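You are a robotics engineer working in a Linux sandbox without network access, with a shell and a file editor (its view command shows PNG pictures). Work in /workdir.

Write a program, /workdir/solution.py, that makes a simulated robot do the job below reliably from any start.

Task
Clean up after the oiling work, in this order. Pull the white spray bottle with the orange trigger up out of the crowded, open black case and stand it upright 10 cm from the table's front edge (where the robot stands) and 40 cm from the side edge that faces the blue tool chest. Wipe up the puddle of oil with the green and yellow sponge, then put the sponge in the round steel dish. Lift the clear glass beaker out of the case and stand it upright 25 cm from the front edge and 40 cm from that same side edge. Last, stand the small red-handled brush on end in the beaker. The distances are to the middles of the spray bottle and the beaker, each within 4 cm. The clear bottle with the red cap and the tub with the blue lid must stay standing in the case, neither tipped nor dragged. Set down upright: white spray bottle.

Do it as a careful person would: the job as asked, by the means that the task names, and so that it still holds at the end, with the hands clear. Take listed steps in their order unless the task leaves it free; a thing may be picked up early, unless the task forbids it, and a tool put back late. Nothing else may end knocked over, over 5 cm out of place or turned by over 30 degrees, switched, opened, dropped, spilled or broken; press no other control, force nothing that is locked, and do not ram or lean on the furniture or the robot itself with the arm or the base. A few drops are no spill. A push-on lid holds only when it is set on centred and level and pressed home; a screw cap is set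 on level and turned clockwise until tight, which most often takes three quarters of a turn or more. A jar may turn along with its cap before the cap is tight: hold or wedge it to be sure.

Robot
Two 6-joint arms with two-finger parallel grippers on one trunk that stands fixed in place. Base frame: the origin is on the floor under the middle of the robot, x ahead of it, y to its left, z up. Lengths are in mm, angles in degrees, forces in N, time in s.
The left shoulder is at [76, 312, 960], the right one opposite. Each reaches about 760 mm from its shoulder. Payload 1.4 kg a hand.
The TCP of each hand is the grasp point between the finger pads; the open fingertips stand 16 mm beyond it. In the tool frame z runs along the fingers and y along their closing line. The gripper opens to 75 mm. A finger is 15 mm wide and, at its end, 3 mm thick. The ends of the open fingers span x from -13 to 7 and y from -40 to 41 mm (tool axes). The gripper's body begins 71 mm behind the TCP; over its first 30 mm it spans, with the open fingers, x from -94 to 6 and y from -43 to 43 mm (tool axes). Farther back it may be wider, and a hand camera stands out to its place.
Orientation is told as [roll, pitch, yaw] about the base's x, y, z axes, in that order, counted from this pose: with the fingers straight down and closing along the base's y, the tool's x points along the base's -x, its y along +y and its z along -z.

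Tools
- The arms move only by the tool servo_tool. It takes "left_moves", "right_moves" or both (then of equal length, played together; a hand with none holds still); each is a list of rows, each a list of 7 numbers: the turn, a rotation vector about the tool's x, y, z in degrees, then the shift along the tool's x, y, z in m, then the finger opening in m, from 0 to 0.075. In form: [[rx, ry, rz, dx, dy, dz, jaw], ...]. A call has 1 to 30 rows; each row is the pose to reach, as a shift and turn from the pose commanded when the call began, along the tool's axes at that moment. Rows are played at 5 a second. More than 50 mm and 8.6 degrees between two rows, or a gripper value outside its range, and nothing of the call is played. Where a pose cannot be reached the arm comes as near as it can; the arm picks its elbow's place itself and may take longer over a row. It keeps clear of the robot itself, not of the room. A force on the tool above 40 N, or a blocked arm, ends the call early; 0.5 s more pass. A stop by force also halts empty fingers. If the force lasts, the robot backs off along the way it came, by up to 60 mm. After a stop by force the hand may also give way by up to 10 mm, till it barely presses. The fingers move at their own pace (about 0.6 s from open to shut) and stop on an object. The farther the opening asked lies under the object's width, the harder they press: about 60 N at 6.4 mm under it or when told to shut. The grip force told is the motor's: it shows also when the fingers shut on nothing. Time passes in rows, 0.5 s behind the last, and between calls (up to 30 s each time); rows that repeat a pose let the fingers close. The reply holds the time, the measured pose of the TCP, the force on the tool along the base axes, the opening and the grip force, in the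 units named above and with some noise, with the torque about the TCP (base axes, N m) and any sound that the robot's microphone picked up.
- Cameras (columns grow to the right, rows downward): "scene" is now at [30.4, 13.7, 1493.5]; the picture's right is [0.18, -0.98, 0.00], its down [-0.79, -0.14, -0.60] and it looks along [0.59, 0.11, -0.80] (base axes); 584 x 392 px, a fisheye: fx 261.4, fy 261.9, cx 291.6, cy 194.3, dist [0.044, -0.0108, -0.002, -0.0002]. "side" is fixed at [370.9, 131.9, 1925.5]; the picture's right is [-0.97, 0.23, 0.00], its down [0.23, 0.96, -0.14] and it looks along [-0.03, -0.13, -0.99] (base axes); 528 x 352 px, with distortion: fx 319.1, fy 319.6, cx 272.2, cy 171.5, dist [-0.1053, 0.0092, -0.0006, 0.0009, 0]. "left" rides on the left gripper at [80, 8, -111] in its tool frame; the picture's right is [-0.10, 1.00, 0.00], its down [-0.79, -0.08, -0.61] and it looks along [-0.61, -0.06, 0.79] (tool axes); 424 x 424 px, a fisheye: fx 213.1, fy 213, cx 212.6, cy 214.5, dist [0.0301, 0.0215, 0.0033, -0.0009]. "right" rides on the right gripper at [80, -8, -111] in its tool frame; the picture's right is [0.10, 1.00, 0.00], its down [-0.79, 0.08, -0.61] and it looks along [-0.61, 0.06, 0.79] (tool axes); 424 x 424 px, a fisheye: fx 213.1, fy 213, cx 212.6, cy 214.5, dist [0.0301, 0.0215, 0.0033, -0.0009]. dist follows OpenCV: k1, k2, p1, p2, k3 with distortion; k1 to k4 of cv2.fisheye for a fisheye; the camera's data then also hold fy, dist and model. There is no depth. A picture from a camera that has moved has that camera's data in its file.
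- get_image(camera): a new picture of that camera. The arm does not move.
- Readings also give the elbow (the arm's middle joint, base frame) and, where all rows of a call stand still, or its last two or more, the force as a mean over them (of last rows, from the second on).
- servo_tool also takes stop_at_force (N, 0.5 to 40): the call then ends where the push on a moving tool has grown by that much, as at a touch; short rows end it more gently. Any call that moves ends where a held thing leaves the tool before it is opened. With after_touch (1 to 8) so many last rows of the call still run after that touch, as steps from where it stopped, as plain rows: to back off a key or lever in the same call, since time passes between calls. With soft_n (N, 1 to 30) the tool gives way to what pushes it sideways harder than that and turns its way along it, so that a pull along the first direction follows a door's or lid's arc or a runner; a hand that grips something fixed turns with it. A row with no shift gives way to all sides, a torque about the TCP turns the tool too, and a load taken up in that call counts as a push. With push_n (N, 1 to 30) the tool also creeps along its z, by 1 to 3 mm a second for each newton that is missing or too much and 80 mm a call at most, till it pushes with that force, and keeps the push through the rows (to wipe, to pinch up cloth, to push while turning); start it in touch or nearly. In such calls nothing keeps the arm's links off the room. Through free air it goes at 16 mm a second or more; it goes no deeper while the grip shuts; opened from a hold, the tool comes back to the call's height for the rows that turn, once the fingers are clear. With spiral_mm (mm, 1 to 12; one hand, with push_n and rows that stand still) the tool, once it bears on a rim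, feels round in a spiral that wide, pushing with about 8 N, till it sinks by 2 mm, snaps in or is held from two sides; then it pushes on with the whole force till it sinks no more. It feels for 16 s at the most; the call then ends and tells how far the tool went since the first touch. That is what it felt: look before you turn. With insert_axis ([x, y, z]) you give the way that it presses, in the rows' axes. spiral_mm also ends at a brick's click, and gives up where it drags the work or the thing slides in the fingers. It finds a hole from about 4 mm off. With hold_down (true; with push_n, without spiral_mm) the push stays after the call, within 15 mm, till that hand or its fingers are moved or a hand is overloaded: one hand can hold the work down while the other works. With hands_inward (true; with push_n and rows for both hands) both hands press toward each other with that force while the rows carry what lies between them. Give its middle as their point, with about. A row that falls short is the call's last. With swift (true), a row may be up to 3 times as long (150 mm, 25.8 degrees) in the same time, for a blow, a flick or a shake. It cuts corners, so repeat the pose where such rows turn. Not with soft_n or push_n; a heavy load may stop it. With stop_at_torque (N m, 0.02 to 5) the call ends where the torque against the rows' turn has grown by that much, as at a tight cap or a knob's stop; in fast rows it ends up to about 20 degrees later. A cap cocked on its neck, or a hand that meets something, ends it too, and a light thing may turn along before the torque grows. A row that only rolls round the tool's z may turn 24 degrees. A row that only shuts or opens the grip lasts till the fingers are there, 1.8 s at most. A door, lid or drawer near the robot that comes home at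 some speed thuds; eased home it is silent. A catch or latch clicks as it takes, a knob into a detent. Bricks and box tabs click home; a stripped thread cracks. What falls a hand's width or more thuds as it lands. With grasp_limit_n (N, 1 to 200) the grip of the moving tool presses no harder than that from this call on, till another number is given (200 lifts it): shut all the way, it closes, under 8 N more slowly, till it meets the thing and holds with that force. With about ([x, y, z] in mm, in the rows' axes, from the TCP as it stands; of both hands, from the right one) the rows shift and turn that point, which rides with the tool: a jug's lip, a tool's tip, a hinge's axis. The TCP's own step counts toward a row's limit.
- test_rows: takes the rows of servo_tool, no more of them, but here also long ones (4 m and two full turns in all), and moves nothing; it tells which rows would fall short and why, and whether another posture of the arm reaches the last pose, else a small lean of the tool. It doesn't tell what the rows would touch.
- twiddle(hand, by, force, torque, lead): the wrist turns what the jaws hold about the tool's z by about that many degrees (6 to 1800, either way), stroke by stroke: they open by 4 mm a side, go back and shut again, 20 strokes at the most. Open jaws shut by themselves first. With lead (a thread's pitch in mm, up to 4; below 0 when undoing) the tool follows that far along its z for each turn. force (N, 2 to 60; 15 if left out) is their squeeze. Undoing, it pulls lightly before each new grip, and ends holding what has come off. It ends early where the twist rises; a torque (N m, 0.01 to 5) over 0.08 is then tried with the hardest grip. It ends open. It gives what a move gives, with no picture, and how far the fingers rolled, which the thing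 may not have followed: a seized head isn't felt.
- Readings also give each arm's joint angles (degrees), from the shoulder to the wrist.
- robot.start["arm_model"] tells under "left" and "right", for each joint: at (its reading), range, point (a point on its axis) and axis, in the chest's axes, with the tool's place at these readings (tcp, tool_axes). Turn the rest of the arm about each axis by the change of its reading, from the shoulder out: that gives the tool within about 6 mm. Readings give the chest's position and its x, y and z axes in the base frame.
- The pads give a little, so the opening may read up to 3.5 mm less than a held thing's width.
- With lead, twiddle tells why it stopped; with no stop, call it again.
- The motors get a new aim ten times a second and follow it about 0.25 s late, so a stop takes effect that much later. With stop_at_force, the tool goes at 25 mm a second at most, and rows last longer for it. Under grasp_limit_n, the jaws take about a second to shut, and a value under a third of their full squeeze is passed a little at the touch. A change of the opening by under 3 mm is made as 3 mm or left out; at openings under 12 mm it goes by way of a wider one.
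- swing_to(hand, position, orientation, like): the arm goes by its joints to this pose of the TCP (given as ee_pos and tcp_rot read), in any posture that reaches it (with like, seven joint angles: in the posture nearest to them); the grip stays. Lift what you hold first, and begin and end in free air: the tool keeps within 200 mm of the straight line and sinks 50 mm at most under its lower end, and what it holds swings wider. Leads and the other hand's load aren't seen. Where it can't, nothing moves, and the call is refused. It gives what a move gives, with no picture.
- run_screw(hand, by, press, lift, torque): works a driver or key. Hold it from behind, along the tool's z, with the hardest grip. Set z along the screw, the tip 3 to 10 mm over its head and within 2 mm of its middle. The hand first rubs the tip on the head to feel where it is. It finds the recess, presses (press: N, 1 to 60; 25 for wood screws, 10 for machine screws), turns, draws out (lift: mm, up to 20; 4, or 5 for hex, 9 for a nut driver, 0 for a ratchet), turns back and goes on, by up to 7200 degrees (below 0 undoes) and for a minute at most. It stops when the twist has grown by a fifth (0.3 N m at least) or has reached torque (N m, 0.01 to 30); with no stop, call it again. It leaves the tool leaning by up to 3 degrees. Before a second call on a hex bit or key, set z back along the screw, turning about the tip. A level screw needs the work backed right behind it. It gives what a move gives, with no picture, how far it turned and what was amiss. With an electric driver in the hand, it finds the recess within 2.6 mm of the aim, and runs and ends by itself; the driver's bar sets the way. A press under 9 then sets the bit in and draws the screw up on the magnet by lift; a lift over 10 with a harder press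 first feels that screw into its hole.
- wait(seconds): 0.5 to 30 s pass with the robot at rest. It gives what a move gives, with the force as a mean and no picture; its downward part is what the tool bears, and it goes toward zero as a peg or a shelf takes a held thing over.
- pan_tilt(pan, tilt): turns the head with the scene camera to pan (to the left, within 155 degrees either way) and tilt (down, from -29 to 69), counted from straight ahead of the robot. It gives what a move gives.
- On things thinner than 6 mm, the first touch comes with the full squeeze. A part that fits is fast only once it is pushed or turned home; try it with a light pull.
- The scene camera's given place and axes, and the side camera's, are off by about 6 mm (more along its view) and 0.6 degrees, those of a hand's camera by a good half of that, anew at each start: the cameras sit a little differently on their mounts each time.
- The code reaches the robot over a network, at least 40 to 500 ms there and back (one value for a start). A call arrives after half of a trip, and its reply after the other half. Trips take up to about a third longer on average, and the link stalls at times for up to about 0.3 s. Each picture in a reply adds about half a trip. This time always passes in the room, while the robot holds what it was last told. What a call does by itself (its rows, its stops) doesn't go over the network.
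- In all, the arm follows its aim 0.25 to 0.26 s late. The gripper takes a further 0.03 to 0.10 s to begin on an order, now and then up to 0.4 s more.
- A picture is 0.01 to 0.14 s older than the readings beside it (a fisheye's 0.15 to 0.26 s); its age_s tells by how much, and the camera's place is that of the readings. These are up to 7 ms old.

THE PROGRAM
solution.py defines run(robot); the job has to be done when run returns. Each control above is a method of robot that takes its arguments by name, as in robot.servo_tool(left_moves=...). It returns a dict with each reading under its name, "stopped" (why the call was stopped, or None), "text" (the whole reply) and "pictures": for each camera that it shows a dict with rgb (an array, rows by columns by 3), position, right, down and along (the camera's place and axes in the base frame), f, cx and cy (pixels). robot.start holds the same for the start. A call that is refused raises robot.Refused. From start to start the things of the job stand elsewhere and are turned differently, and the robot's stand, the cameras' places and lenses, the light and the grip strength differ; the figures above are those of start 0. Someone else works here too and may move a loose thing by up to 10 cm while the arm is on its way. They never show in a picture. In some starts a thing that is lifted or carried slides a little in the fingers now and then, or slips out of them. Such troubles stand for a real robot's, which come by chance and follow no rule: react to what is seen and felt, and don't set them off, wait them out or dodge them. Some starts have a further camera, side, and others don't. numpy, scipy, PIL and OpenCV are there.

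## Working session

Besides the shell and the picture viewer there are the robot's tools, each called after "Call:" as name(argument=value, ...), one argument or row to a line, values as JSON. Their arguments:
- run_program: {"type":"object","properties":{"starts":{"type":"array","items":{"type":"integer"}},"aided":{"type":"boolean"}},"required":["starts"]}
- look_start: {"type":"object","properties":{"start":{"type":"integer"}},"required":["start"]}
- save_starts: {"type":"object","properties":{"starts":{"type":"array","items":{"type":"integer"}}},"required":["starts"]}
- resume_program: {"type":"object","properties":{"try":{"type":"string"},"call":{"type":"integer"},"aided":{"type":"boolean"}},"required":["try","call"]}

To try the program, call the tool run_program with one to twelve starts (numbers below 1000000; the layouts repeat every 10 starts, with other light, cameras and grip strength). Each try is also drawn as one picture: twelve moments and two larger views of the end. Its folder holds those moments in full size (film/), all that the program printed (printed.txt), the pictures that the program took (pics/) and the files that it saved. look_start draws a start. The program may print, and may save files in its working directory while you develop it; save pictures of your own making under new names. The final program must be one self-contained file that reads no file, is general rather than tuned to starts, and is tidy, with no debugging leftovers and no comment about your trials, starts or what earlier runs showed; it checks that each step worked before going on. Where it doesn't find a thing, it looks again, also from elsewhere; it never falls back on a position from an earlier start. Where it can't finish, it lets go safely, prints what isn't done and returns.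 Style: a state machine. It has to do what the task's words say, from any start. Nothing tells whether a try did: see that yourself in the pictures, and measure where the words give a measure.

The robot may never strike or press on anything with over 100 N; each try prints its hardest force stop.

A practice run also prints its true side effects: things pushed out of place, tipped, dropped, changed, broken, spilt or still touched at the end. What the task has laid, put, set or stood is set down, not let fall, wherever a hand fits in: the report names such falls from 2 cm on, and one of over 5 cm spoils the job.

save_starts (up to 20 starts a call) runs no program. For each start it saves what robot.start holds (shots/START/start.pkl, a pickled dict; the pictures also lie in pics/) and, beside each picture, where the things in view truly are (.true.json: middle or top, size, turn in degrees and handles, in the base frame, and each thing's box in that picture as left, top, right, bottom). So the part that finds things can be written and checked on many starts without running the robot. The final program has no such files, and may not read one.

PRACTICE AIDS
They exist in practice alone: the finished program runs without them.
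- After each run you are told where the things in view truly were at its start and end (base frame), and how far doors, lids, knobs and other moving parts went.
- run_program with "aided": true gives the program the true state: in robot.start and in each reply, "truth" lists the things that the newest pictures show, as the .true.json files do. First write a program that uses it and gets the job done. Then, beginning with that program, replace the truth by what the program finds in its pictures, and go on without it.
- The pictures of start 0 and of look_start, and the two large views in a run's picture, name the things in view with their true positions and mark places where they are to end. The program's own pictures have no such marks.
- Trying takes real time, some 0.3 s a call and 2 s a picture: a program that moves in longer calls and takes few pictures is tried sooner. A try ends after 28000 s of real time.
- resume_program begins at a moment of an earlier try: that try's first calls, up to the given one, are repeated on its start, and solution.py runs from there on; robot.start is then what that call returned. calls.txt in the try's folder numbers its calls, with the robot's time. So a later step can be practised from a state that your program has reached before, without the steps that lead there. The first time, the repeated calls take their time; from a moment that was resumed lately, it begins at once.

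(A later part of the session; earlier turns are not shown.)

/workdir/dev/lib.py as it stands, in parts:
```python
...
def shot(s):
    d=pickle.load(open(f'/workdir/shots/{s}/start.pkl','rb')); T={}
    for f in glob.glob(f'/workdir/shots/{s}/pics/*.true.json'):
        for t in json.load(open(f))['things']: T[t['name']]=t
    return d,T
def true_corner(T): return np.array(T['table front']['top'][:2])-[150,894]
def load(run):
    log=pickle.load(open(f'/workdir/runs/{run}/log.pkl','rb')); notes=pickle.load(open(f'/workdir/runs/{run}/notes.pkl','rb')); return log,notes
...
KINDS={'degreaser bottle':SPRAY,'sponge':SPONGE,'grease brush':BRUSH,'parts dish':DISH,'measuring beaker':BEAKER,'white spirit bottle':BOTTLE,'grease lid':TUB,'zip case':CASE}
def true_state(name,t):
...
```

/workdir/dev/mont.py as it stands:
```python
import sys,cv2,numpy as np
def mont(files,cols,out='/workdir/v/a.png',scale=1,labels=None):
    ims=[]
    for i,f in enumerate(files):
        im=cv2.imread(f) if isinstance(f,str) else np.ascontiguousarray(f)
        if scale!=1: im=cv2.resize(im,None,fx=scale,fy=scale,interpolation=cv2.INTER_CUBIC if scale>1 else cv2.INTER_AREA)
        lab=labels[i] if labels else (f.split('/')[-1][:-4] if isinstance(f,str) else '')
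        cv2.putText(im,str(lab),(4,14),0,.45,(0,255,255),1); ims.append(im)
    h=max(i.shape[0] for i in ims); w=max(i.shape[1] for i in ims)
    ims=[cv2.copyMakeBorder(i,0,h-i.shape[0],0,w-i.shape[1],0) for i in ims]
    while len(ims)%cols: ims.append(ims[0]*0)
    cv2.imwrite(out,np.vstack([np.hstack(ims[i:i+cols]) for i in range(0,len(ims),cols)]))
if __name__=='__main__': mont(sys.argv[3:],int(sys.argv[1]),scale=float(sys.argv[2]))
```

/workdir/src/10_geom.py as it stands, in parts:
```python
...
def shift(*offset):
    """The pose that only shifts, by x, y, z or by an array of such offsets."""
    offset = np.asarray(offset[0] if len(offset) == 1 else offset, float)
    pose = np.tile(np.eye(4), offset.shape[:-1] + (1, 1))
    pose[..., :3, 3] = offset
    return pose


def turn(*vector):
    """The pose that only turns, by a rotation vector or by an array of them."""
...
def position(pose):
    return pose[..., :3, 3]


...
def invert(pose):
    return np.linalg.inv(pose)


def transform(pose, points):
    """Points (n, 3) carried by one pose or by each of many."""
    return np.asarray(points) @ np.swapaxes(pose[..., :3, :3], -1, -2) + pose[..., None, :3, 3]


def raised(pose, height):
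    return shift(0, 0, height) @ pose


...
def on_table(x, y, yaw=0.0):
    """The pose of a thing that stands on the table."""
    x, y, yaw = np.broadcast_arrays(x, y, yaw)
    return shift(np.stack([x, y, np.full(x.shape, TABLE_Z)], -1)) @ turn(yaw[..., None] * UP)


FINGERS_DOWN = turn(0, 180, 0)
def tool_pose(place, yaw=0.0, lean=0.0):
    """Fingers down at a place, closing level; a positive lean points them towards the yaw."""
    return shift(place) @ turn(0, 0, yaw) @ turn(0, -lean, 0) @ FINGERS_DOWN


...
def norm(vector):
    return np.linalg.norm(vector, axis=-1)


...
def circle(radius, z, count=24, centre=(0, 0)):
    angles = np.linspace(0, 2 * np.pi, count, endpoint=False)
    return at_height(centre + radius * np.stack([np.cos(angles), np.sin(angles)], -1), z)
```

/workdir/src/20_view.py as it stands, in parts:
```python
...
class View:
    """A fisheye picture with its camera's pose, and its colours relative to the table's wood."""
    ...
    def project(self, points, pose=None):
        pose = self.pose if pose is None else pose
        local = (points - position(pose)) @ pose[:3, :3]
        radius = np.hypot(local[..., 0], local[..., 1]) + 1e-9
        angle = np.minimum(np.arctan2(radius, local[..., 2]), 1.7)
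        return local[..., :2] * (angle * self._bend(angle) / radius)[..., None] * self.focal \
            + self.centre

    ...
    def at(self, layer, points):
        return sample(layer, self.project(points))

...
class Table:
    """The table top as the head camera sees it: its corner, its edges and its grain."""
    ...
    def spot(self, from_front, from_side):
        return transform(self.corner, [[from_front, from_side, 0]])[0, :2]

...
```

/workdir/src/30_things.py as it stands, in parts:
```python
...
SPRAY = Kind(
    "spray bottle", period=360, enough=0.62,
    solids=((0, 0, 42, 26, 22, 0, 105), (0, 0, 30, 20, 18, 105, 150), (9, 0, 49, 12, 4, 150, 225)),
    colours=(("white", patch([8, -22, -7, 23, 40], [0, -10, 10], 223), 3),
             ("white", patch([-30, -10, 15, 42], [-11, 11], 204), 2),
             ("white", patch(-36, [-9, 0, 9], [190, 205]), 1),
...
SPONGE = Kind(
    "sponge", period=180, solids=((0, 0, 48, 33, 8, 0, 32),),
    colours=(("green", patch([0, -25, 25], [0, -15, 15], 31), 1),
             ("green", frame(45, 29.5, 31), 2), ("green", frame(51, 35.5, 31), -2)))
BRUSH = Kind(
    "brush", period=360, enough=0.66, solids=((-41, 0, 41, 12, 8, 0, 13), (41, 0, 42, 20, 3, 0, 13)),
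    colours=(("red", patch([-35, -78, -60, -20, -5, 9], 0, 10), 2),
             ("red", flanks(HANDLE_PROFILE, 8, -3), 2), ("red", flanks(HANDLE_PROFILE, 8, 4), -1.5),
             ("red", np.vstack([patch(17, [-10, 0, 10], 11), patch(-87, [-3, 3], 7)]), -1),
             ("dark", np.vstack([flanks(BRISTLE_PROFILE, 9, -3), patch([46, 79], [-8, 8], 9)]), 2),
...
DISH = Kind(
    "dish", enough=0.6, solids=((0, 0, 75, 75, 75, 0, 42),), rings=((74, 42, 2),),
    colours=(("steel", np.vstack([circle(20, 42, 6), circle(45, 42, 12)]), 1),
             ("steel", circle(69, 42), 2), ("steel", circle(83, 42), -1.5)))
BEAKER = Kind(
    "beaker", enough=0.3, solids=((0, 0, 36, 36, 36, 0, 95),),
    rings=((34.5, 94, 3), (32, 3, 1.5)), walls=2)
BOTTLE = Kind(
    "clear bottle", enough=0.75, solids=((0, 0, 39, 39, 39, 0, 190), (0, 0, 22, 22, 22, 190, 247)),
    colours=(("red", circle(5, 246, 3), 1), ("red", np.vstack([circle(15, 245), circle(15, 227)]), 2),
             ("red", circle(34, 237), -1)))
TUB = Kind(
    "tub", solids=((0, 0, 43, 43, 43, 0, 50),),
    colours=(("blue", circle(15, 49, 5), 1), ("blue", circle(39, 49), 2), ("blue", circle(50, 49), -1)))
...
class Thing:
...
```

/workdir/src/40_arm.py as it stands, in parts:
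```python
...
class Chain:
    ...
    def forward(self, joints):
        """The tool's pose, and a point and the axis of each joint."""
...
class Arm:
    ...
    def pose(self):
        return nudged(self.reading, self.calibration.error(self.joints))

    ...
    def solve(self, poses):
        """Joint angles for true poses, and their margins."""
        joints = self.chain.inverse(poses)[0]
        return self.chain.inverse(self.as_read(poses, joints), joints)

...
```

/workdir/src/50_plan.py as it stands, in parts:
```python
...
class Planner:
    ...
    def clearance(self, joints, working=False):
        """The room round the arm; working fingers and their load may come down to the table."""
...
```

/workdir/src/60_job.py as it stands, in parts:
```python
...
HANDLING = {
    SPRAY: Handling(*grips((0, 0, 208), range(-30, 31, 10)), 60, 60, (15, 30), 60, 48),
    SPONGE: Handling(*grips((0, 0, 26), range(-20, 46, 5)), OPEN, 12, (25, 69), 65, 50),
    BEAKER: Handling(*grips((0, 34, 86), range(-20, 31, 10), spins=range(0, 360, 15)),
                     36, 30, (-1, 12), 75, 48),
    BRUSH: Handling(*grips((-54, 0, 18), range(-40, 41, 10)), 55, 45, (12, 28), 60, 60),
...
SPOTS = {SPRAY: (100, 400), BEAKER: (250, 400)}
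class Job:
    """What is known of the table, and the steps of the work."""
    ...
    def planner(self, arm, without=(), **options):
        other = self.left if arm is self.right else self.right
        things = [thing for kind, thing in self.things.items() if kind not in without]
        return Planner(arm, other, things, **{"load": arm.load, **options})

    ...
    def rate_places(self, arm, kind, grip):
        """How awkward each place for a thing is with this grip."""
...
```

Call:
run_program(
  starts=[2,3,4,5,6,8,9,17],
  aided=true,
)

```text
start 2: the program ran to its end; ended at 384 s after 209 calls; force stops 0; side effects: none; picture: runs/011_start2/film.png
truly, at the start (base frame, mm): degreaser bottle middle [350.0, 243.0, 855.0], turned -90.0 degrees; table front top [400.0, 534.0, 740.0], turned -90.0 degrees; white spirit bottle middle [427.0, 305.0, 864.0], turned -90.0 degrees; grease tub middle [353.0, 338.0, 766.0], turned -90.0 degrees; sponge middle [335.0, -306.0, 756.0]; parts dish middle [546.0, -290.0, 761.0], turned -79.0 degrees; measuring beaker middle [426.0, 192.0, 790.0], turned -90.0 degrees; grease brush middle [516.0, -104.0, 746.0], turned -26.0 degrees; lid middle [427.0, 305.0, 978.0], turned -90.0 degrees; degreaser bottle trigger middle [350.0, 274.0, 923.0], turned to -0.0 degrees (shut 0.0, open 20.0); grease lid middle [353.0, 338.0, 788.0], turned -90.0 degrees; zip slider middle [293.0, 365.0, 765.0], slid to 197.0 (shut 0.0, open 197.0); zip case middle [390.0, 260.0, 754.0], turned 0.0 degrees; case lid middle [572.0, 260.0, 774.0], turned to 170.0 degrees (shut 0.0, open 170.0)
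truly, at the end (base frame, mm): degreaser bottle middle [347.0, 48.0, 852.0], turned -90.0 degrees; table front top [400.0, 534.0, 740.0], turned -90.0 degrees; white spirit bottle middle [427.0, 305.0, 864.0], turned -90.0 degrees; grease tub middle [353.0, 338.0, 766.0], turned -90.0 degrees; sponge middle [543.0, -288.0, 770.0]; parts dish middle [546.0, -290.0, 761.0], turned -79.0 degrees; measuring beaker middle [499.0, 44.0, 787.0], turned -150.0 degrees; grease brush middle [490.0, 63.0, 826.0], turned -73.0 degrees; lid middle [427.0, 305.0, 978.0], turned -90.0 degrees; grease lid middle [353.0, 338.0, 788.0], turned -90.0 degrees
truly, parts that move: degreaser bottle trigger turns from 0 (shut) to 20 (open) degrees: -0 at the start, -0 to -0 on the way, -0 at the end; zip slider slides from 0 (shut) to 197 (open) mm: 197 at the start, 197 to 197 on the way, 197 at the end; case lid turns from 0 (shut) to 170 (open) degrees: 170 at the start, 170 to 170 on the way, 170 at the end; cut-off lever turns from 0 (shut) to 26 (open) degrees: -0 at the start, -0 to -0 on the way, -0 at the end

start 3: the program ran to its end; ended at 214 s after 141 calls; force stops 0; side effects: beaker is still touched; picture: runs/011_start3/film.png
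truly, at the start (base frame, mm): degreaser bottle middle [350.0, 243.0, 855.0], turned -90.0 degrees; table front top [400.0, 534.0, 740.0], turned -90.0 degrees; white spirit bottle middle [427.0, 305.0, 864.0], turned -90.0 degrees; grease tub middle [353.0, 338.0, 766.0], turned -90.0 degrees; sponge middle [362.0, -302.0, 756.0]; parts dish middle [554.0, -263.0, 761.0], turned 174.0 degrees; measuring beaker middle [434.0, 215.0, 790.0], turned 176.0 degrees; grease brush middle [507.0, -74.0, 746.0], turned 158.0 degrees; lid middle [427.0, 305.0, 978.0], turned -90.0 degrees; degreaser bottle trigger middle [350.0, 274.0, 923.0], turned to -0.0 degrees (shut 0.0, open 20.0); zip slider middle [293.0, 365.0, 765.0], slid to 197.0 (shut 0.0, open 197.0); grease lid middle [353.0, 338.0, 788.0], turned -90.0 degrees; zip case middle [390.0, 260.0, 754.0], turned 0.0 degrees; case lid middle [572.0, 260.0, 774.0], turned to 170.0 degrees (shut 0.0, open 170.0)
truly, at the end (base frame, mm): degreaser bottle middle [347.0, 47.0, 852.0], turned -89.0 degrees; table front top [400.0, 534.0, 740.0], turned -90.0 degrees; white spirit bottle middle [427.0, 305.0, 864.0], turned -90.0 degrees; grease tub middle [353.0, 338.0, 766.0], turned -90.0 degrees; sponge middle [554.0, -263.0, 770.0]; parts dish middle [554.0, -263.0, 761.0], turned 174.0 degrees; measuring beaker middle [430.0, 206.0, 839.0], turned -167.0 degrees; grease brush middle [507.0, -74.0, 746.0], turned 158.0 degrees; lid middle [427.0, 305.0, 978.0], turned -90.0 degrees; zip case middle [390.0, 260.0, 754.0], turned 0.0 degrees; case lid middle [572.0, 260.0, 774.0], turned to 170.0 degrees (shut 0.0, open 170.0); grease lid middle [353.0, 338.0, 788.0], turned -90.0 degrees; cut-off brake middle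 [668.0, -58.0, 756.0], turned -90.0 degrees; handlebar display middle [633.0, 569.0, 767.0], turned -90.0 degrees; brake lead middle [784.0, -63.0, 742.0]; cut-off lever middle [720.0, -131.0, 750.0], turned to -0.0 degrees (shut 0.0, open 26.0)
truly, parts that move: degreaser bottle trigger turns from 0 (shut) to 20 (open) degrees: -0 at the start, -0 to -0 on the way, -0 at the end; zip slider slides from 0 (shut) to 197 (open) mm: 197 at the start, 197 to 197 on the way, 197 at the end; case lid turns from 0 (shut) to 170 (open) degrees: 170 at the start, 170 to 170 on the way, 170 at the end; cut-off lever turns from 0 (shut) to 26 (open) degrees: -0 at the start, -0 to -0 on the way, -0 at the end; parts scale tare button slides from 0 (shut) to 2 (open) mm: -0 at the start, -0 to -0 on the way, -0 at the end
TROUBLE the left arm has no clear way

start 4: the program ran to its end; ended at 278 s after 173 calls; force stops 0; side effects: none; picture: runs/011_start4/film.png
truly, at the start (base frame, mm): degreaser bottle middle [400.0, 243.0, 855.0], turned -90.0 degrees; table front top [450.0, 534.0, 740.0], turned -90.0 degrees; white spirit bottle middle [477.0, 305.0, 864.0], turned -90.0 degrees; grease tub middle [403.0, 338.0, 766.0], turned -90.0 degrees; sponge middle [349.0, -253.0, 756.0]; parts dish middle [620.0, -199.0, 761.0], turned -162.0 degrees; measuring beaker middle [476.0, 192.0, 790.0], turned -90.0 degrees; grease brush middle [557.0, -68.0, 746.0], turned 4.0 degrees; degreaser bottle trigger middle [400.0, 274.0, 923.0], turned to -0.0 degrees (shut 0.0, open 20.0); lid middle [477.0, 305.0, 978.0], turned -90.0 degrees; zip slider middle [343.0, 365.0, 765.0], slid to 197.0 (shut 0.0, open 197.0); grease lid middle [403.0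, 338.0, 788.0], turned -90.0 degrees; zip case middle [440.0, 260.0, 754.0], turned 0.0 degrees
truly, at the end (base frame, mm): degreaser bottle middle [395.0, 48.0, 852.0], turned -74.0 degrees; table front top [450.0, 534.0, 740.0], turned -90.0 degrees; white spirit bottle middle [477.0, 305.0, 864.0], turned -90.0 degrees; grease tub middle [403.0, 338.0, 766.0], turned -90.0 degrees; sponge middle [619.0, -199.0, 770.0]; parts dish middle [620.0, -199.0, 761.0], turned -162.0 degrees; measuring beaker middle [553.0, 42.0, 787.0], turned -148.0 degrees; grease brush middle [557.0, -68.0, 746.0], turned 4.0 degrees; cut-off brake middle [718.0, -58.0, 756.0], turned -90.0 degrees; cut-off lever middle [770.0, -131.0, 750.0], turned to -0.0 degrees (shut 0.0, open 26.0); brake lead middle [834.0, -63.0, 742.0]; case lid middle [622.0, 260.0, 774.0], turned to 170.0 degrees (shut 0.0, open 170.0); zip case middle [440.0, 260.0, 754.0], turned 0.0 degrees; lid middle [477.0, 305.0, 978.0], turned -90.0 degrees; zip slider middle [343.0, 365.0, 765.0], slid to 197.0 (shut 0.0, open 197.0); grease lid middle [403.0, 338.0, 788.0], turned -90.0 degrees
truly, parts that move: degreaser bottle trigger turns from 0 (shut) to 20 (open) degrees: -0 at the start, -0 to -0 on the way, -0 at the end; zip slider slides from 0 (shut) to 197 (open) mm: 197 at the start, 197 to 197 on the way, 197 at the end; case lid turns from 0 (shut) to 170 (open) degrees: 170 at the start, 170 to 170 on the way, 170 at the end; cut-off lever turns from 0 (shut) to 26 (open) degrees: -0 at the start, -0 to -0 on the way, -0 at the end; parts scale tare button slides from 0 (shut) to 2 (open) mm: -0 at the start, -0 to -0 on the way, -0 at the end
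TROUBLE the right hand has no grip for the brush

start 5: the program ran to its end; ended at 249 s after 163 calls; force stops 0; side effects: none; picture: runs/011_start5/film.png
truly, at the start (base frame, mm): degreaser bottle middle [400.0, 243.0, 855.0], turned -90.0 degrees; table front top [450.0, 534.0, 740.0], turned -90.0 degrees; white spirit bottle middle [477.0, 305.0, 864.0], turned -90.0 degrees; grease tub middle [403.0, 338.0, 766.0], turned -90.0 degrees; sponge middle [470.0, -262.0, 756.0]; parts dish middle [612.0, -302.0, 761.0], turned 180.0 degrees; measuring beaker middle [476.0, 192.0, 790.0], turned -90.0 degrees; grease brush middle [542.0, -54.0, 746.0], turned 9.0 degrees; degreaser bottle trigger middle [400.0, 274.0, 923.0], turned to -0.0 degrees (shut 0.0, open 20.0); lid middle [477.0, 305.0, 978.0], turned -90.0 degrees; zip slider middle [343.0, 365.0, 765.0], slid to 197.0 (shut 0.0, open 197.0); grease lid middle [403.0, 338.0, 788.0], turned -90.0 degrees; zip case middle [440.0, 260.0, 754.0], turned 0.0 degrees
truly, at the end (base frame, mm): degreaser bottle middle [396.0, 46.0, 852.0], turned -60.0 degrees; table front top [450.0, 534.0, 740.0], turned -90.0 degrees; white spirit bottle middle [477.0, 305.0, 864.0], turned -90.0 degrees; grease tub middle [403.0, 338.0, 766.0], turned -90.0 degrees; sponge middle [617.0, -306.0, 770.0]; parts dish middle [612.0, -302.0, 761.0], turned 180.0 degrees; measuring beaker middle [552.0, 41.0, 787.0], turned -130.0 degrees; grease brush middle [542.0, -54.0, 746.0], turned 9.0 degrees; degreaser bottle trigger middle [380.0, 73.0, 920.0], turned to -0.0 degrees (shut 0.0, open 20.0); cut-off brake middle [718.0, -58.0, 756.0], turned -90.0 degrees; cut-off lever middle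 [770.0, -131.0, 750.0], turned to -0.0 degrees (shut 0.0, open 26.0); brake lead middle [834.0, -63.0, 742.0]; lid middle [477.0, 305.0, 978.0], turned -90.0 degrees; zip case middle [440.0, 260.0, 754.0], turned 0.0 degrees; case lid middle [622.0, 260.0, 774.0], turned to 170.0 degrees (shut 0.0, open 170.0); zip slider middle [343.0, 365.0, 765.0], slid to 197.0 (shut 0.0, open 197.0)
truly, parts that move: degreaser bottle trigger turns from 0 (shut) to 20 (open) degrees: -0 at the start, -0 to -0 on the way, -0 at the end; zip slider slides from 0 (shut) to 197 (open) mm: 197 at the start, 197 to 197 on the way, 197 at the end; case lid turns from 0 (shut) to 170 (open) degrees: 170 at the start, 170 to 170 on the way, 170 at the end; cut-off lever turns from 0 (shut) to 26 (open) degrees: -0 at the start, -0 to -0 on the way, -0 at the end
TROUBLE the right hand has no grip for the brush

start 6: the program ran to its end; ended at 101 s after 57 calls; force stops 0; side effects: sponge was laid on the spill, not wiped over it; picture: runs/011_start6/film.png
truly, at the start (base frame, mm): degreaser bottle middle [400.0, 193.0, 855.0], turned -90.0 degrees; table front top [450.0, 484.0, 740.0], turned -90.0 degrees; white spirit bottle middle [477.0, 255.0, 864.0], turned -90.0 degrees; grease tub middle [403.0, 288.0, 766.0], turned -90.0 degrees; sponge middle [440.0, -303.0, 756.0]; parts dish middle [735.0, -331.0, 761.0], turned -2.0 degrees; measuring beaker middle [487.0, 117.0, 790.0], turned 86.0 degrees; grease brush middle [545.0, -140.0, 746.0], turned -16.0 degrees; degreaser bottle trigger middle [400.0, 224.0, 923.0], turned to -0.0 degrees (shut 0.0, open 20.0); lid middle [477.0, 255.0, 978.0], turned -90.0 degrees; grease lid middle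 [403.0, 288.0, 788.0], turned -90.0 degrees; zip slider middle [343.0, 315.0, 765.0], slid to 197.0 (shut 0.0, open 197.0); zip case middle [440.0, 210.0, 754.0], turned 0.0 degrees; case lid middle [622.0, 210.0, 774.0], turned to 170.0 degrees (shut 0.0, open 170.0)
truly, at the end (base frame, mm): degreaser bottle middle [400.0, -3.0, 852.0], turned -60.0 degrees; table front top [450.0, 484.0, 740.0], turned -90.0 degrees; white spirit bottle middle [477.0, 255.0, 864.0], turned -90.0 degrees; grease tub middle [403.0, 288.0, 766.0], turned -90.0 degrees; sponge middle [440.0, -303.0, 756.0]; parts dish middle [735.0, -331.0, 761.0], turned -2.0 degrees; measuring beaker middle [487.0, 117.0, 790.0], turned 86.0 degrees; grease brush middle [545.0, -140.0, 746.0], turned -16.0 degrees; degreaser bottle trigger middle [384.0, 24.0, 920.0], turned to -0.0 degrees (shut 0.0, open 20.0); cut-off brake middle [718.0, -108.0, 756.0], turned -90.0 degrees; cut-off lever middle [770.0, -181.0, 750.0], turned to -0.0 degrees (shut 0.0, open 26.0); lid middle [477.0, 255.0, 978.0], turned -90.0 degrees; brake lead middle [834.0, -113.0, 742.0]
truly, parts that move: degreaser bottle trigger turns from 0 (shut) to 20 (open) degrees: -0 at the start, -0 to -0 on the way, -0 at the end; zip slider slides from 0 (shut) to 197 (open) mm: 197 at the start, 197 to 197 on the way, 197 at the end; case lid turns from 0 (shut) to 170 (open) degrees: 170 at the start, 170 to 170 on the way, 170 at the end; cut-off lever turns from 0 (shut) to 26 (open) degrees: -0 at the start, -0 to -0 on the way, -0 at the end
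TROUBLE the right hand has no grip for the sponge

start 8: the program ran to its end; ended at 264 s after 170 calls; force stops 0; side effects: none; picture: runs/011_start8/film.png
truly, at the start (base frame, mm): degreaser bottle middle [400.0, 243.0, 855.0], turned -90.0 degrees; table front top [450.0, 534.0, 740.0], turned -90.0 degrees; white spirit bottle middle [477.0, 305.0, 864.0], turned -90.0 degrees; grease tub middle [403.0, 338.0, 766.0], turned -90.0 degrees; sponge middle [339.0, -263.0, 756.0]; parts dish middle [702.0, -284.0, 761.0], turned -176.0 degrees; measuring beaker middle [476.0, 192.0, 790.0], turned -90.0 degrees; grease brush middle [549.0, -159.0, 746.0], turned -96.0 degrees; degreaser bottle trigger middle [400.0, 274.0, 923.0], turned to -0.0 degrees (shut 0.0, open 20.0); lid middle [477.0, 305.0, 978.0], turned -90.0 degrees; zip slider middle [343.0, 365.0, 765.0], slid to 197.0 (shut 0.0, open 197.0); grease lid middle [403.0, 338.0, 788.0], turned -90.0 degrees; zip case middle [440.0, 260.0, 754.0], turned 0.0 degrees
truly, at the end (base frame, mm): degreaser bottle middle [396.0, 45.0, 852.0], turned -74.0 degrees; table front top [450.0, 534.0, 740.0], turned -90.0 degrees; white spirit bottle middle [477.0, 305.0, 864.0], turned -90.0 degrees; grease tub middle [403.0, 338.0, 766.0], turned -90.0 degrees; sponge middle [711.0, -284.0, 770.0]; parts dish middle [702.0, -284.0, 761.0], turned -176.0 degrees; measuring beaker middle [554.0, 38.0, 787.0], turned -149.0 degrees; grease brush middle [549.0, -159.0, 746.0], turned -96.0 degrees; degreaser bottle trigger middle [388.0, 75.0, 920.0], turned to -0.0 degrees (shut 0.0, open 20.0); cut-off brake middle [718.0, -58.0, 756.0], turned -90.0 degrees; cut-off lever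 middle [770.0, -131.0, 750.0], turned to -0.0 degrees (shut 0.0, open 26.0); brake lead middle [834.0, -63.0, 742.0]; zip case middle [440.0, 260.0, 754.0], turned 0.0 degrees; lid middle [477.0, 305.0, 978.0], turned -90.0 degrees; case lid middle [622.0, 260.0, 774.0], turned to 170.0 degrees (shut 0.0, open 170.0); zip slider middle [343.0, 365.0, 765.0], slid to 197.0 (shut 0.0, open 197.0)
truly, parts that move: degreaser bottle trigger turns from 0 (shut) to 20 (open) degrees: -0 at the start, -0 to -0 on the way, -0 at the end; zip slider slides from 0 (shut) to 197 (open) mm: 197 at the start, 197 to 197 on the way, 197 at the end; case lid turns from 0 (shut) to 170 (open) degrees: 170 at the start, 170 to 170 on the way, 170 at the end; cut-off lever turns from 0 (shut) to 26 (open) degrees: -0 at the start, -0 to -0 on the way, -0 at the end; parts scale tare button slides from 0 (shut) to 2 (open) mm: -0 at the start, -0 to -0 on the way, -0 at the end
TROUBLE the right hand has no grip for the brush

start 9: the program ran to its end; ended at 33 s after 18 calls; force stops 0; side effects: sponge was laid on the spill, not wiped over it; picture: runs/011_start9/film.png
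truly, at the start (base frame, mm): degreaser bottle middle [350.0, 293.0, 855.0], turned -90.0 degrees; table front top [400.0, 584.0, 740.0], turned -90.0 degrees; white spirit bottle middle [427.0, 355.0, 864.0], turned -90.0 degrees; grease tub middle [353.0, 388.0, 766.0], turned -90.0 degrees; sponge middle [413.0, -269.0, 756.0]; parts dish middle [553.0, -175.0, 761.0], turned 91.0 degrees; measuring beaker middle [426.0, 242.0, 790.0], turned -90.0 degrees; grease brush middle [494.0, -35.0, 746.0], turned 160.0 degrees; degreaser bottle trigger middle [350.0, 324.0, 923.0], turned to -0.0 degrees (shut 0.0, open 20.0); lid middle [427.0, 355.0, 978.0], turned -90.0 degrees; grease lid middle [353.0, 388.0, 788.0], turned -90.0 degrees; zip case middle [390.0, 310.0, 754.0], turned 0.0 degrees; zip slider middle [293.0, 415.0, 765.0], slid to 197.0 (shut 0.0, open 197.0); case lid middle [572.0, 310.0, 774.0], turned to 170.0 degrees (shut 0.0, open 170.0)
truly, at the end (base frame, mm): degreaser bottle middle [350.0, 293.0, 855.0], turned -90.0 degrees; table front top [400.0, 584.0, 740.0], turned -90.0 degrees; white spirit bottle middle [427.0, 355.0, 864.0], turned -90.0 degrees; grease tub middle [353.0, 388.0, 766.0], turned -90.0 degrees; sponge middle [413.0, -269.0, 756.0]; parts dish middle [553.0, -175.0, 761.0], turned 91.0 degrees; measuring beaker middle [426.0, 242.0, 790.0], turned -90.0 degrees; grease brush middle [494.0, -35.0, 746.0], turned 160.0 degrees; degreaser bottle trigger middle [350.0, 324.0, 923.0], turned to -0.0 degrees (shut 0.0, open 20.0); lid middle [427.0, 355.0, 978.0], turned -90.0 degrees; grease lid middle [353.0, 388.0, 788.0], turned -90.0 degrees; zip case middle [390.0, 310.0, 754.0], turned 0.0 degrees; zip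 slider middle [293.0, 415.0, 765.0], slid to 197.0 (shut 0.0, open 197.0); case lid middle [572.0, 310.0, 774.0], turned to 170.0 degrees (shut 0.0, open 170.0)
truly, parts that move: degreaser bottle trigger turns from 0 (shut) to 20 (open) degrees: -0 at the start, -0 to -0 on the way, -0 at the end; zip slider slides from 0 (shut) to 197 (open) mm: 197 at the start, 197 to 197 on the way, 197 at the end; case lid turns from 0 (shut) to 170 (open) degrees: 170 at the start, 170 to 170 on the way, 170 at the end
TROUBLE the left hand has no grip for the spray bottle

start 17: the program ran to its end; ended at 38 s after 18 calls; force stops 0; side effects: sponge was laid on the spill, not wiped over it; picture: runs/011_start17/film.png
truly, at the start (base frame, mm): degreaser bottle middle [450.0, 243.0, 855.0], turned -90.0 degrees; table front top [500.0, 534.0, 740.0], turned -90.0 degrees; white spirit bottle middle [527.0, 305.0, 864.0], turned -90.0 degrees; grease tub middle [453.0, 338.0, 766.0], turned -90.0 degrees; sponge middle [484.0, -319.0, 756.0]; parts dish middle [654.0, -268.0, 761.0], turned 106.0 degrees; measuring beaker middle [526.0, 192.0, 790.0], turned -90.0 degrees; grease brush middle [596.0, -112.0, 746.0], turned -157.0 degrees; degreaser bottle trigger middle [450.0, 274.0, 923.0], turned to -0.0 degrees (shut 0.0, open 20.0); lid middle [527.0, 305.0, 978.0], turned -90.0 degrees; grease lid middle [453.0, 338.0, 788.0], turned -90.0 degrees; zip slider middle [393.0, 365.0, 765.0], slid to 197.0 (shut 0.0, open 197.0); zip case middle [490.0, 260.0, 754.0], turned 0.0 degrees; case lid middle [672.0, 260.0, 774.0], turned to 170.0 degrees (shut 0.0, open 170.0)
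truly, at the end (base frame, mm): degreaser bottle middle [450.0, 243.0, 855.0], turned -90.0 degrees; table front top [500.0, 534.0, 740.0], turned -90.0 degrees; white spirit bottle middle [527.0, 305.0, 864.0], turned -90.0 degrees; grease tub middle [453.0, 338.0, 766.0], turned -90.0 degrees; sponge middle [484.0, -319.0, 756.0]; parts dish middle [654.0, -268.0, 761.0], turned 106.0 degrees; measuring beaker middle [526.0, 192.0, 790.0], turned -90.0 degrees; grease brush middle [596.0, -112.0, 746.0], turned -157.0 degrees; degreaser bottle trigger middle [450.0, 274.0, 923.0], turned to -0.0 degrees (shut 0.0, open 20.0); lid middle [527.0, 305.0, 978.0], turned -90.0 degrees; grease lid middle [453.0, 338.0, 788.0], turned -90.0 degrees; zip case middle [490.0, 260.0, 754.0], turned 0.0 degrees; zip slider middle [393.0, 365.0, 765.0], slid to 197.0 (shut 0.0, open 197.0); case lid middle [672.0, 260.0, 774.0], turned to 170.0 degrees (shut 0.0, open 170.0)
truly, parts that move: degreaser bottle trigger turns from 0 (shut) to 20 (open) degrees: -0 at the start, -0 to -0 on the way, -0 at the end; zip slider slides from 0 (shut) to 197 (open) mm: 197 at the start, 197 to 197 on the way, 197 at the end; case lid turns from 0 (shut) to 170 (open) degrees: 170 at the start, 170 to 170 on the way, 170 at the end
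TROUBLE the left hand has no grip for the spray bottle
```

```bash
cd /workdir && for s in 3 4 6 9 17; do echo == $s; tail -7 runs/011_start$s/debug.txt | cut -c1-150; done; grep -h 'sight case' runs/01[01]_*/debug.txt; cd dev; python3 events.py 011_start{2,3,4,5,6,8} | grep -v 'slide  brush.*tilt 0' | grep -v 'bottle.*gap 5'
```

```text
== 3
128 above [ 0.2  0.2 -0.3 -0.6  0.4 -1.6]
133 settled [ 0.1 -0.1 -0.1  0.4  0.3  1. ] [ 0.  -0.1  3.5]
135 shut [ 0.4  0.6  0.4 -3.   2.  -1.4] [ 1.2 -0.4  4.6] 8.7 34.6
138 lifted [-0.3 -0.2  0.   0.2 -0.6  0.4] [ 1.5  0.1 -2.6] 8.1
138 put beaker 1.89 (array([ 23.7,  49.1,  72.8,  55.6,  80.9, 100.1]), array(17.9))
138 way 8 len 488 lack 503.0 gap 0.4 margin -162.4
138 TROUBLE the left arm has no clear way
== 4
164 sight beaker 0.63 [556.2  40.5] 0.0 err [-2.4 -2.7  0. ]
164 way 1 len 920 lack 0.0 gap 24.1 margin 18.0
167 way 0 len 809 lack 0.0 gap 57.6 margin 18.3
170 right look True [65.6  2.9 19.3] jump [-0.2 -0.4 -0.2  0.1  0.5  0.5]
170 sight brush 1.0 [556.7 -69.5] 4.0 err [-3.5 -1.6  0.2]
170 sight beaker 0.42 [552.5  36.5] 0.0 err [-6.  -6.7  0. ]
170 TROUBLE the right hand has no grip for the brush
== 6
52 way 0 len 582 lack 0.0 gap 84.2 margin 17.9
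54 right look True [80.9  0.2 25.3] jump [-0.2 -1.4  0.3 -8.1 11.5 -1. ]
54 sight sponge 0.96 [ 430.  -289.2] 132.0 err [-2.9 -0.5  0. ]
54 sight brush 0.97 [ 532.6 -130.3] -17.0 err [-5.9 -4.3 -0.4]
54 sight dish 0.34 [ 724.4 -409.4] 0.0 err [ -3.4 -91.7   0. ]
54 AID dish
54 TROUBLE the right hand has no grip for the sponge
== 9
15 left look True [87.7  0.2 20.8] jump [-0.  -0.2  0.1 -1.2 -0.4 -1.5]
15 sight spray bottle 0.78 [343.3 285.9] 95.0 err [-5.3 -7.2  5.4]
15 sight clear bottle 0.69 [422.8 353.2] 0.0 err [-3.1 -8.   0. ]
15 sight tub 0.95 [349.  388.3] 0.0 err [-3.  -6.3  0. ]
15 sight beaker 0.38 [420.6 239.4] 0.0 err [ -3.7 -10.8   0. ]
15 AID beaker
15 TROUBLE the left hand has no grip for the spray bottle
== 17
13 way 0 len 424 lack 0.0 gap 36.1 margin 18.8
15 left look True [82.3  0.3 36.9] jump [ 0.4 -0.   0.1 -0.1 -1.7 -0.2]
15 sight spray bottle 0.82 [454.3 243.9] 92.0 err [ 0.8 -5.7  1.6]
15 sight clear bottle 0.76 [524.9 307.3] 0.0 err [ -5.2 -11.2   0. ]
15 sight tub 0.89 [455.8 345.4] 0.0 err [-0.1 -5.6  0. ]
15 sight beaker 0.35 [528.7 198.2] 0.0 err [-1.1 -9.3 -0. ]
15 TROUBLE the left hand has no grip for the spray bottle
7 sight case 0.82 [456.6 315.6] 2.0 err [21.2  2.7  1.3]
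7 sight case 0.79 [400.2 259.3] 2.0 err [16.4 -1.6  1.1]
7 sight case 0.78 [514.1 252.6] 1.0 err [18.2 -0.4  1.1]
7 sight case 0.79 [512.1 268.8] 2.0 err [18.7 -4.5  1.5]
7 sight case 0.83 [395.3 271.8] -1.0 err [ 8.8 -0.6 -0.5]
7 sight case 0.81 [401.3 253.1] 1.0 err [10.3 -3.1  1.7]
7 sight case 0.81 [452.3 261.6] 0.0 err [7.1 0.8 0.7]
7 sight case 0.8 [463.4 264.4] 1.0 err [18.7  0.2  1.2]
7 sight case 0.87 [441.  217.4] 0.0 err [ 6.2 -7.   0.2]
7 sight case 0.81 [457.4 276.6] 0.0 err [20.5  6.9  1. ]
7 sight case 0.87 [391.9 309.6] 1.0 err [ 3.3 -6.8  1. ]
011_start2
   29 t64 slide bottle [ 4.6 -1.2  6. ] tilt 0 gap 23.7
   94 t175 slide sponge [ 1.8 -2.4  3.8] tilt None gap 40.9
   145 t267 slide bottle [ -3.2   0.4 -12.2] tilt 0 gap 6.2
   182 t337 slide  brush [ 4.7 -5.1 12.6] tilt 78 gap 22.1
   183 t340 slide  brush [-7.3 -1.1  3.4] tilt 83 gap 22.1
011_start3
011_start4
   31 t60 slide bottle [11.5  4.2 -0.9] tilt 1 gap 23.7
   37 t67 slide bottle [ 2.1 -1.   4.6] tilt 0 gap 23.7
   66 t116 slide sponge [ 2.2 -5.8 -0.3] tilt None gap 36.6
   81 t136 slide sponge [ 1.  -5.3 -0.1] tilt None gap 36.6
   92 t152 slide sponge [ 0.2 -4.2  2.3] tilt None gap 36.6
   100 t163 slide sponge [ 3.1 -2.   2.8] tilt None gap 36.6
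   105 t173 slide sponge [3.6 8.  0.5] tilt None gap 36.6
   145 t236 slide beaker [ 8.2 -3.7 -1. ] tilt 5 gap 5.5
011_start5
   31 t59 slide bottle [-4.5  2.4  1.1] tilt 1 gap 23.7
   71 t117 slide sponge [ 2.   4.8 -2.8] tilt None gap 40.2
   95 t152 slide sponge [-9.3  3.1  4.6] tilt None gap 40.2
   99 t158 slide sponge [ 3.8 -4.2 -2.4] tilt None gap 40.2
011_start6
011_start8
   69 t117 slide sponge [-1.4 -3.8  3.8] tilt None gap 38.7
```

```bash
cd /workdir/dev && cat > fake.py <<'EOF'
from lib import *
import copy
def set_joints(job,arm,q):
    r=job.link.readings=dict(job.link.readings); j=np.zeros(7); j[arm.chain.moving]=q; r[arm.name+'_joint angles']=j.tolist()
    P=arm.chain.forward(q)[0]; r[arm.name+'_ee_pos']=position(P).tolist(); r[arm.name+'_tcp_rot']=Rotation.from_matrix((P@invert(FINGERS_DOWN))[:3,:3]).as_euler('xyz',degrees=True).tolist()
def fake_job(s):
    d,T=shot(s)
    class R: start=d
    job=Job(R); tb=Table.__new__(Table); tb.corner=on_table(*true_corner(T)); job.table=tb
    for n,k in KINDS.items():
        st=true_state(n,T[n]); job.things[k]=Thing(k,raised(on_table(*st),3*(k in (SPRAY,BEAKER,BOTTLE,TUB))))
    for a in job.arms: set_joints(job,a,a.parked)
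    return job
def placed(job,*kinds):
    for k in kinds:
        job.things[k]=Thing(k,on_table(*job.table.spot(*SPOTS[k]),100) if k in SPOTS else raised(job.things[DISH].pose,14))
EOF
cat > t_plan.py <<'EOF'
from fake import *
for s in range(10):
    job=fake_job(s); L,R=job.arms; h=HANDLING[SPRAY]
    poses=job.things[SPRAY].pose@h.grips; pl=job.planner(L,without=(SPRAY,),jaw=h.jaw)
    if s in (7,9,6):
        for P in (poses,raised(poses,60)):
            q,m=L.solve(P); print(s,'margin',m.round(),'gap',pl.clearance(q,True).round())
        print([job.rate_places(L,SPRAY,g)[1].min().round(1) for g in h.grips])
for s in (6,8):
    job=fake_job(s); L,R=job.arms; placed(job,SPRAY); h=HANDLING[SPONGE]
    poses=job.things[SPONGE].pose@h.grips; pl=job.planner(R,without=(SPONGE,),jaw=h.jaw)
    for P in (poses,raised(poses,65)):
        q,m=R.solve(P); print(s,'margin',m.round(),'gap',pl.clearance(q,True).round())
    print(np.array([job.rate_places(R,SPONGE,g)[1].min().round(1) for g in h.grips]))
    for lean in (30,35,40,45,50,55): print(lean,[R.solve(tool_pose([*job.things[DISH].place,z],0,lean))[0][2].round() for z in (780,830)])
# brush: which leans can be placed, by beaker place
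for s in (9,1,0,4,6,7):
    job=fake_job(s); L,R=job.arms; placed(job,SPRAY,SPONGE,BEAKER); h=HANDLING[BRUSH]
    for a in (R,L): print(s,job.things[BEAKER].place,a.name,np.array([job.rate_places(a,BRUSH,g)[1].min().round(1) for g in h.grips]))
EOF
python3 t_plan.py
```

```text
6 margin [26. 24. 20. 16. 11.  5. -3. -5.  5. 10. 15. 18. 22. 24.] gap [-9. -5. -2. 11. 18. 25. 33. 30. 31. 32. 34. 32. 23. 13.]
6 margin [ 13.  10.   7.   3. -11. -45. -91. -87. -50. -21.   1.   4.   8.  10.] gap [27. 37. 42. 47. 48. 54. 76. 70. 54. 49. 51. 53. 53. 51.]
[np.float64(0.1), np.float64(0.5), np.float64(inf), np.float64(inf), np.float64(inf), np.float64(0.0), np.float64(0.0), np.float64(0.1), np.float64(0.5), np.float64(inf), np.float64(inf), np.float64(inf), np.float64(0.0), np.float64(0.0)]
7 margin [16. 16. 15. 13. 10.  6.  1.  0.  5.  8. 11. 13. 14. 15.] gap [-9. -5. -2. 11. 18. 25. 33. 30. 31. 32. 34. 32. 23. 13.]
7 margin [  3.   2.   1.  -9. -28. -54. -92. -82. -56. -36. -21.  -9.  -1.   0.] gap [27. 37. 42. 46. 46. 51. 65. 61. 51. 47. 47. 51. 53. 51.]
[np.float64(0.2), np.float64(0.7), np.float64(inf), np.float64(inf), np.float64(inf), np.float64(0.1), np.float64(0.0), np.float64(0.2), np.float64(0.7), np.float64(inf), np.float64(inf), np.float64(inf), np.float64(0.1), np.float64(0.0)]
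9 margin [17. 18. 19. 19. 18. 16. 12. 14. 16. 18. 19. 19. 18. 15.] gap [-9. -5. -2. 11. 18. 25. 33. 30. 31. 32. 34. 32. 23. 13.]
9 margin [ 3.  5.  6.  5.  4.  2. -6.  0.  3.  4.  5.  5.  4.  2.] gap [27. 37. 42. 47. 50. 52. 49. 48. 48. 50. 51. 53. 53. 51.]
[np.float64(0.0), np.float64(0.1), np.float64(0.3), np.float64(0.7), np.float64(0.1), np.float64(0.0), np.float64(0.0), np.float64(0.0), np.float64(0.1), np.float64(0.3), np.float64(0.7), np.float64(0.1), np.float64(0.0), np.float64(0.0)]
6 margin [ 23.  29.  35.  41.  47.  52.  58.  63.  62.  58.  54.  51.  47.  44. -15. -19. -23. -28. -33. -39. -45. -52. -59. -67. -75. -83. -91. -96.] gap [45. 54. 62. 70. 78. 78. 77. 76. 71. 60. 48. 36. 24. 11. 44. 53. 62. 70. 78. 77. 76. 74. 72. 65. 56. 47. 38. 25.]
6 margin [ 13.  19.  25.  30.  35.  40.  45.  50.  55.  60.  58.  54.  51.  48. -15. -19. -23. -28. -33. -39. -45. -52. -59. -67. -75. -83. -85. -97.] gap [110. 119. 127. 135. 143. 143. 141. 136. 132. 125. 113. 101.  89.  76. 109. 118. 123. 126. 130. 134. 138. 139. 137. 130. 121. 112.  97.  80.]
[inf inf inf inf inf inf inf inf inf inf inf inf inf inf inf inf inf inf inf inf inf inf inf inf inf inf inf inf]
30 [np.float64(20.0), np.float64(20.0)]
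35 [np.float64(20.0), np.float64(20.0)]
40 [np.float64(20.0), np.float64(20.0)]
45 [np.float64(20.0), np.float64(20.0)]
50 [np.float64(42.0), np.float64(40.0)]
55 [np.float64(54.0), np.float64(53.0)]
8 margin [ 52.  50.  48.  46.  43.  40.  38.  35.  32.  28.  25.  21.  17.  13.  41.  38.  35.  32.  29.  26.  23.  20.  16.  13.   9.   5.   0. -13.] gap [45. 54. 62. 70. 78. 78. 77. 76. 71. 60. 48. 36. 24. 11. 45. 54. 62. 70. 78. 78. 77. 76. 71. 60. 48. 36. 24. 11.]
8 margin [ 41.  43.  45.  46.  43.  40.  38.  35.  32.  28.  25.  21.  17.  13.  41.  38.  35.  32.  29.  26.  23.  20.  16.  13.   9.   5.   0. -13.] gap [110. 109. 108. 107. 107. 106. 106. 106. 106. 106. 106. 101.  89.  76. 100. 103. 106. 106. 105. 104. 103. 103. 102. 101. 100. 100.  89.  76.]
[inf inf inf inf inf inf inf inf inf inf inf inf 0.  0.1 inf inf inf inf inf inf inf inf inf inf inf inf 0.  0.1]
30 [np.float64(20.0), np.float64(20.0)]
35 [np.float64(20.0), np.float64(20.0)]
40 [np.float64(40.0), np.float64(34.0)]
45 [np.float64(55.0), np.float64(51.0)]
50 [np.float64(64.0), np.float64(63.0)]
55 [np.float64(72.0), np.float64(71.0)]
9 [500.  90.] right [inf inf inf inf inf inf inf inf 1.4 0.  0.  0.  0.  0.4 0.7 inf inf inf]
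9 [500.  90.] left [inf inf inf inf 3.7 1.  0.5 0.  0.  0.  0.1 0.  0.4 0.5 inf inf inf inf]
1 [500.  40.] right [inf inf inf inf inf inf 1.4 0.4 0.3 0.  0.  0.  0.  0.4 0.7 inf inf inf]
1 [500.  40.] left [inf inf inf inf inf 2.3 0.8 0.1 0.  0.  0.  0.  0.4 0.5 inf inf inf inf]
0 [550.  90.] right [inf inf inf inf inf inf inf inf inf 0.1 0.  0.  0.  0.4 0.7 inf inf inf]
0 [550.  90.] left [inf inf inf inf inf 2.  0.8 inf 1.4 0.  0.1 0.  0.4 0.5 inf inf inf inf]
4 [550.  40.] right [inf inf inf inf inf inf inf inf inf 0.  0.  0.  0.  0.4 0.7 inf inf inf]
4 [550.  40.] left [inf inf inf inf inf 2.6 0.6 1.  inf 0.  0.1 0.  0.4 0.5 inf inf inf inf]
6 [550. -10.] right [inf inf inf inf 2.9 inf inf inf inf 0.  0.  0.  0.  0.4 0.7 inf inf inf]
6 [550. -10.] left [inf inf inf inf inf inf 1.9 2.3 inf 0.  0.1 0.  0.4 0.5 inf inf inf inf]
7 [600.  40.] right [inf inf inf inf inf inf inf inf inf 0.3 0.  0.  0.  0.4 0.7 inf inf inf]
7 [600.  40.] left [inf inf inf inf inf inf inf inf inf 0.  0.1 0.  0.4 0.5 inf inf inf inf]
```

```bash
cd /workdir/dev && cat > data.py <<'EOF'
from lib import *
def build(run):
    log,notes=load(run); N={i:k for i,kind,k in notes if kind=='view'}; corner=[k['corner'] for i,kind,k in notes if kind=='table'][0]
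    truth={}; out=[]; rd=log[0][2]; T0=shot(int(run.split('start')[1])%10)[1]; truth.update(T0); c0=true_corner(T0)
    for i,(n,k,r) in enumerate(log):
        if 'left_ee_pos' in r: rd=r
        for t in r.get('truth') or []: truth[t['name']]=t
        if n!='get_image' or (k['camera']!='scene' and i not in N): continue
        pic=r['pictures'][k['camera']]; states={}
        for nm in KINDS:
            st=true_state(nm,truth[nm]); t=truth[nm]
            z=t['foot_top_z'][0] if 'foot_top_z' in t else t['top_z']-32
            if nm=='grease lid': z=743
            states[nm]=(corner@shift(st[0]-c0[0],st[1]-c0[1],z-740)@turn(0,0,np.nan_to_num(st[2])),t.get('tilt',0))
        out.append(dict(run=run,i=i,cam=k['camera'],pic=pic,pose=N[i]['pose'] if i in N else None,open=N[i]['open'] if i in N else None,load=N[i].get('load') if i in N else None,tool=N[i]['tool'] if i in N else None,states=states,corner=corner,raw=dict(truth)))
    return out
def view(d):
    v=View(d['pic'])
    if d['pose'] is not None: v.pose=d['pose']; v.open=d['open'].astype(np.float32)
    return v
def dataset(pattern='0[01][0-9]_*'):
    D=[]
    for p in sorted(glob.glob('/workdir/runs/'+pattern)):
        run=os.path.basename(p)
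        if int(run[:3])<7 or not os.path.exists(p+'/notes.pkl'): continue
        if not os.path.exists(p+'/data.pkl'): pickle.dump(build(run),open(p+'/data.pkl','wb'))
        D+=pickle.load(open(p+'/data.pkl','rb'))
    return D
NAME={k:n for n,k in KINDS.items()}
def standing(d,nm): P,tilt=d['states'][nm]; return P[2,3]<746 and (tilt or 0)<4
def crop(v,P,kind,size=150,half=None,marks=None):
    px=v.project(transform(P,kind.hull)); c=(px.max(0)+px.min(0))/2; h=half or np.ptp(px,axis=0).max()*.65+4
    M=np.array([[size/2/h,0,size/2-c[0]*size/2/h],[0,size/2/h,size/2-c[1]*size/2/h]])
    im=cv2.warpAffine((v.rgb*(.6+.4*v.open[...,None])).astype(np.uint8)[...,::-1].copy(),M,(size,size),flags=cv2.INTER_CUBIC)
    if marks is not None:
        for p in v.project(marks): cv2.circle(im,tuple((M@[*p,1]).round().astype(int)),1,(0,0,255),-1)
    return im
if __name__=='__main__':
    D=dataset(); print(len(D)); nm=sys.argv[1]; kind=KINDS[nm]; ims=[]; lab=[]
    for d in D:
        if not standing(d,nm): continue
        v=view(d); P=d['states'][nm][0]; pts=transform(P,kind.hull)
        if v.at(v.open,pts).mean()<.55 or (d['cam']!='scene' and norm(position(P)-position(v.pose))>450): continue
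        ims.append(crop(v,P,kind,160)); lab.append('%s.%s %d%s'%(d['run'][1:3],d['run'][9:],d['i'],d['cam'][0]))
    k=np.linspace(0,len(ims)-1,min(len(ims),60)).astype(int); print(len(ims))
    mont([ims[i] for i in k],12,labels=[lab[i] for i in k])
EOF
python3 data.py 'measuring beaker'
```

```text
261
155
```

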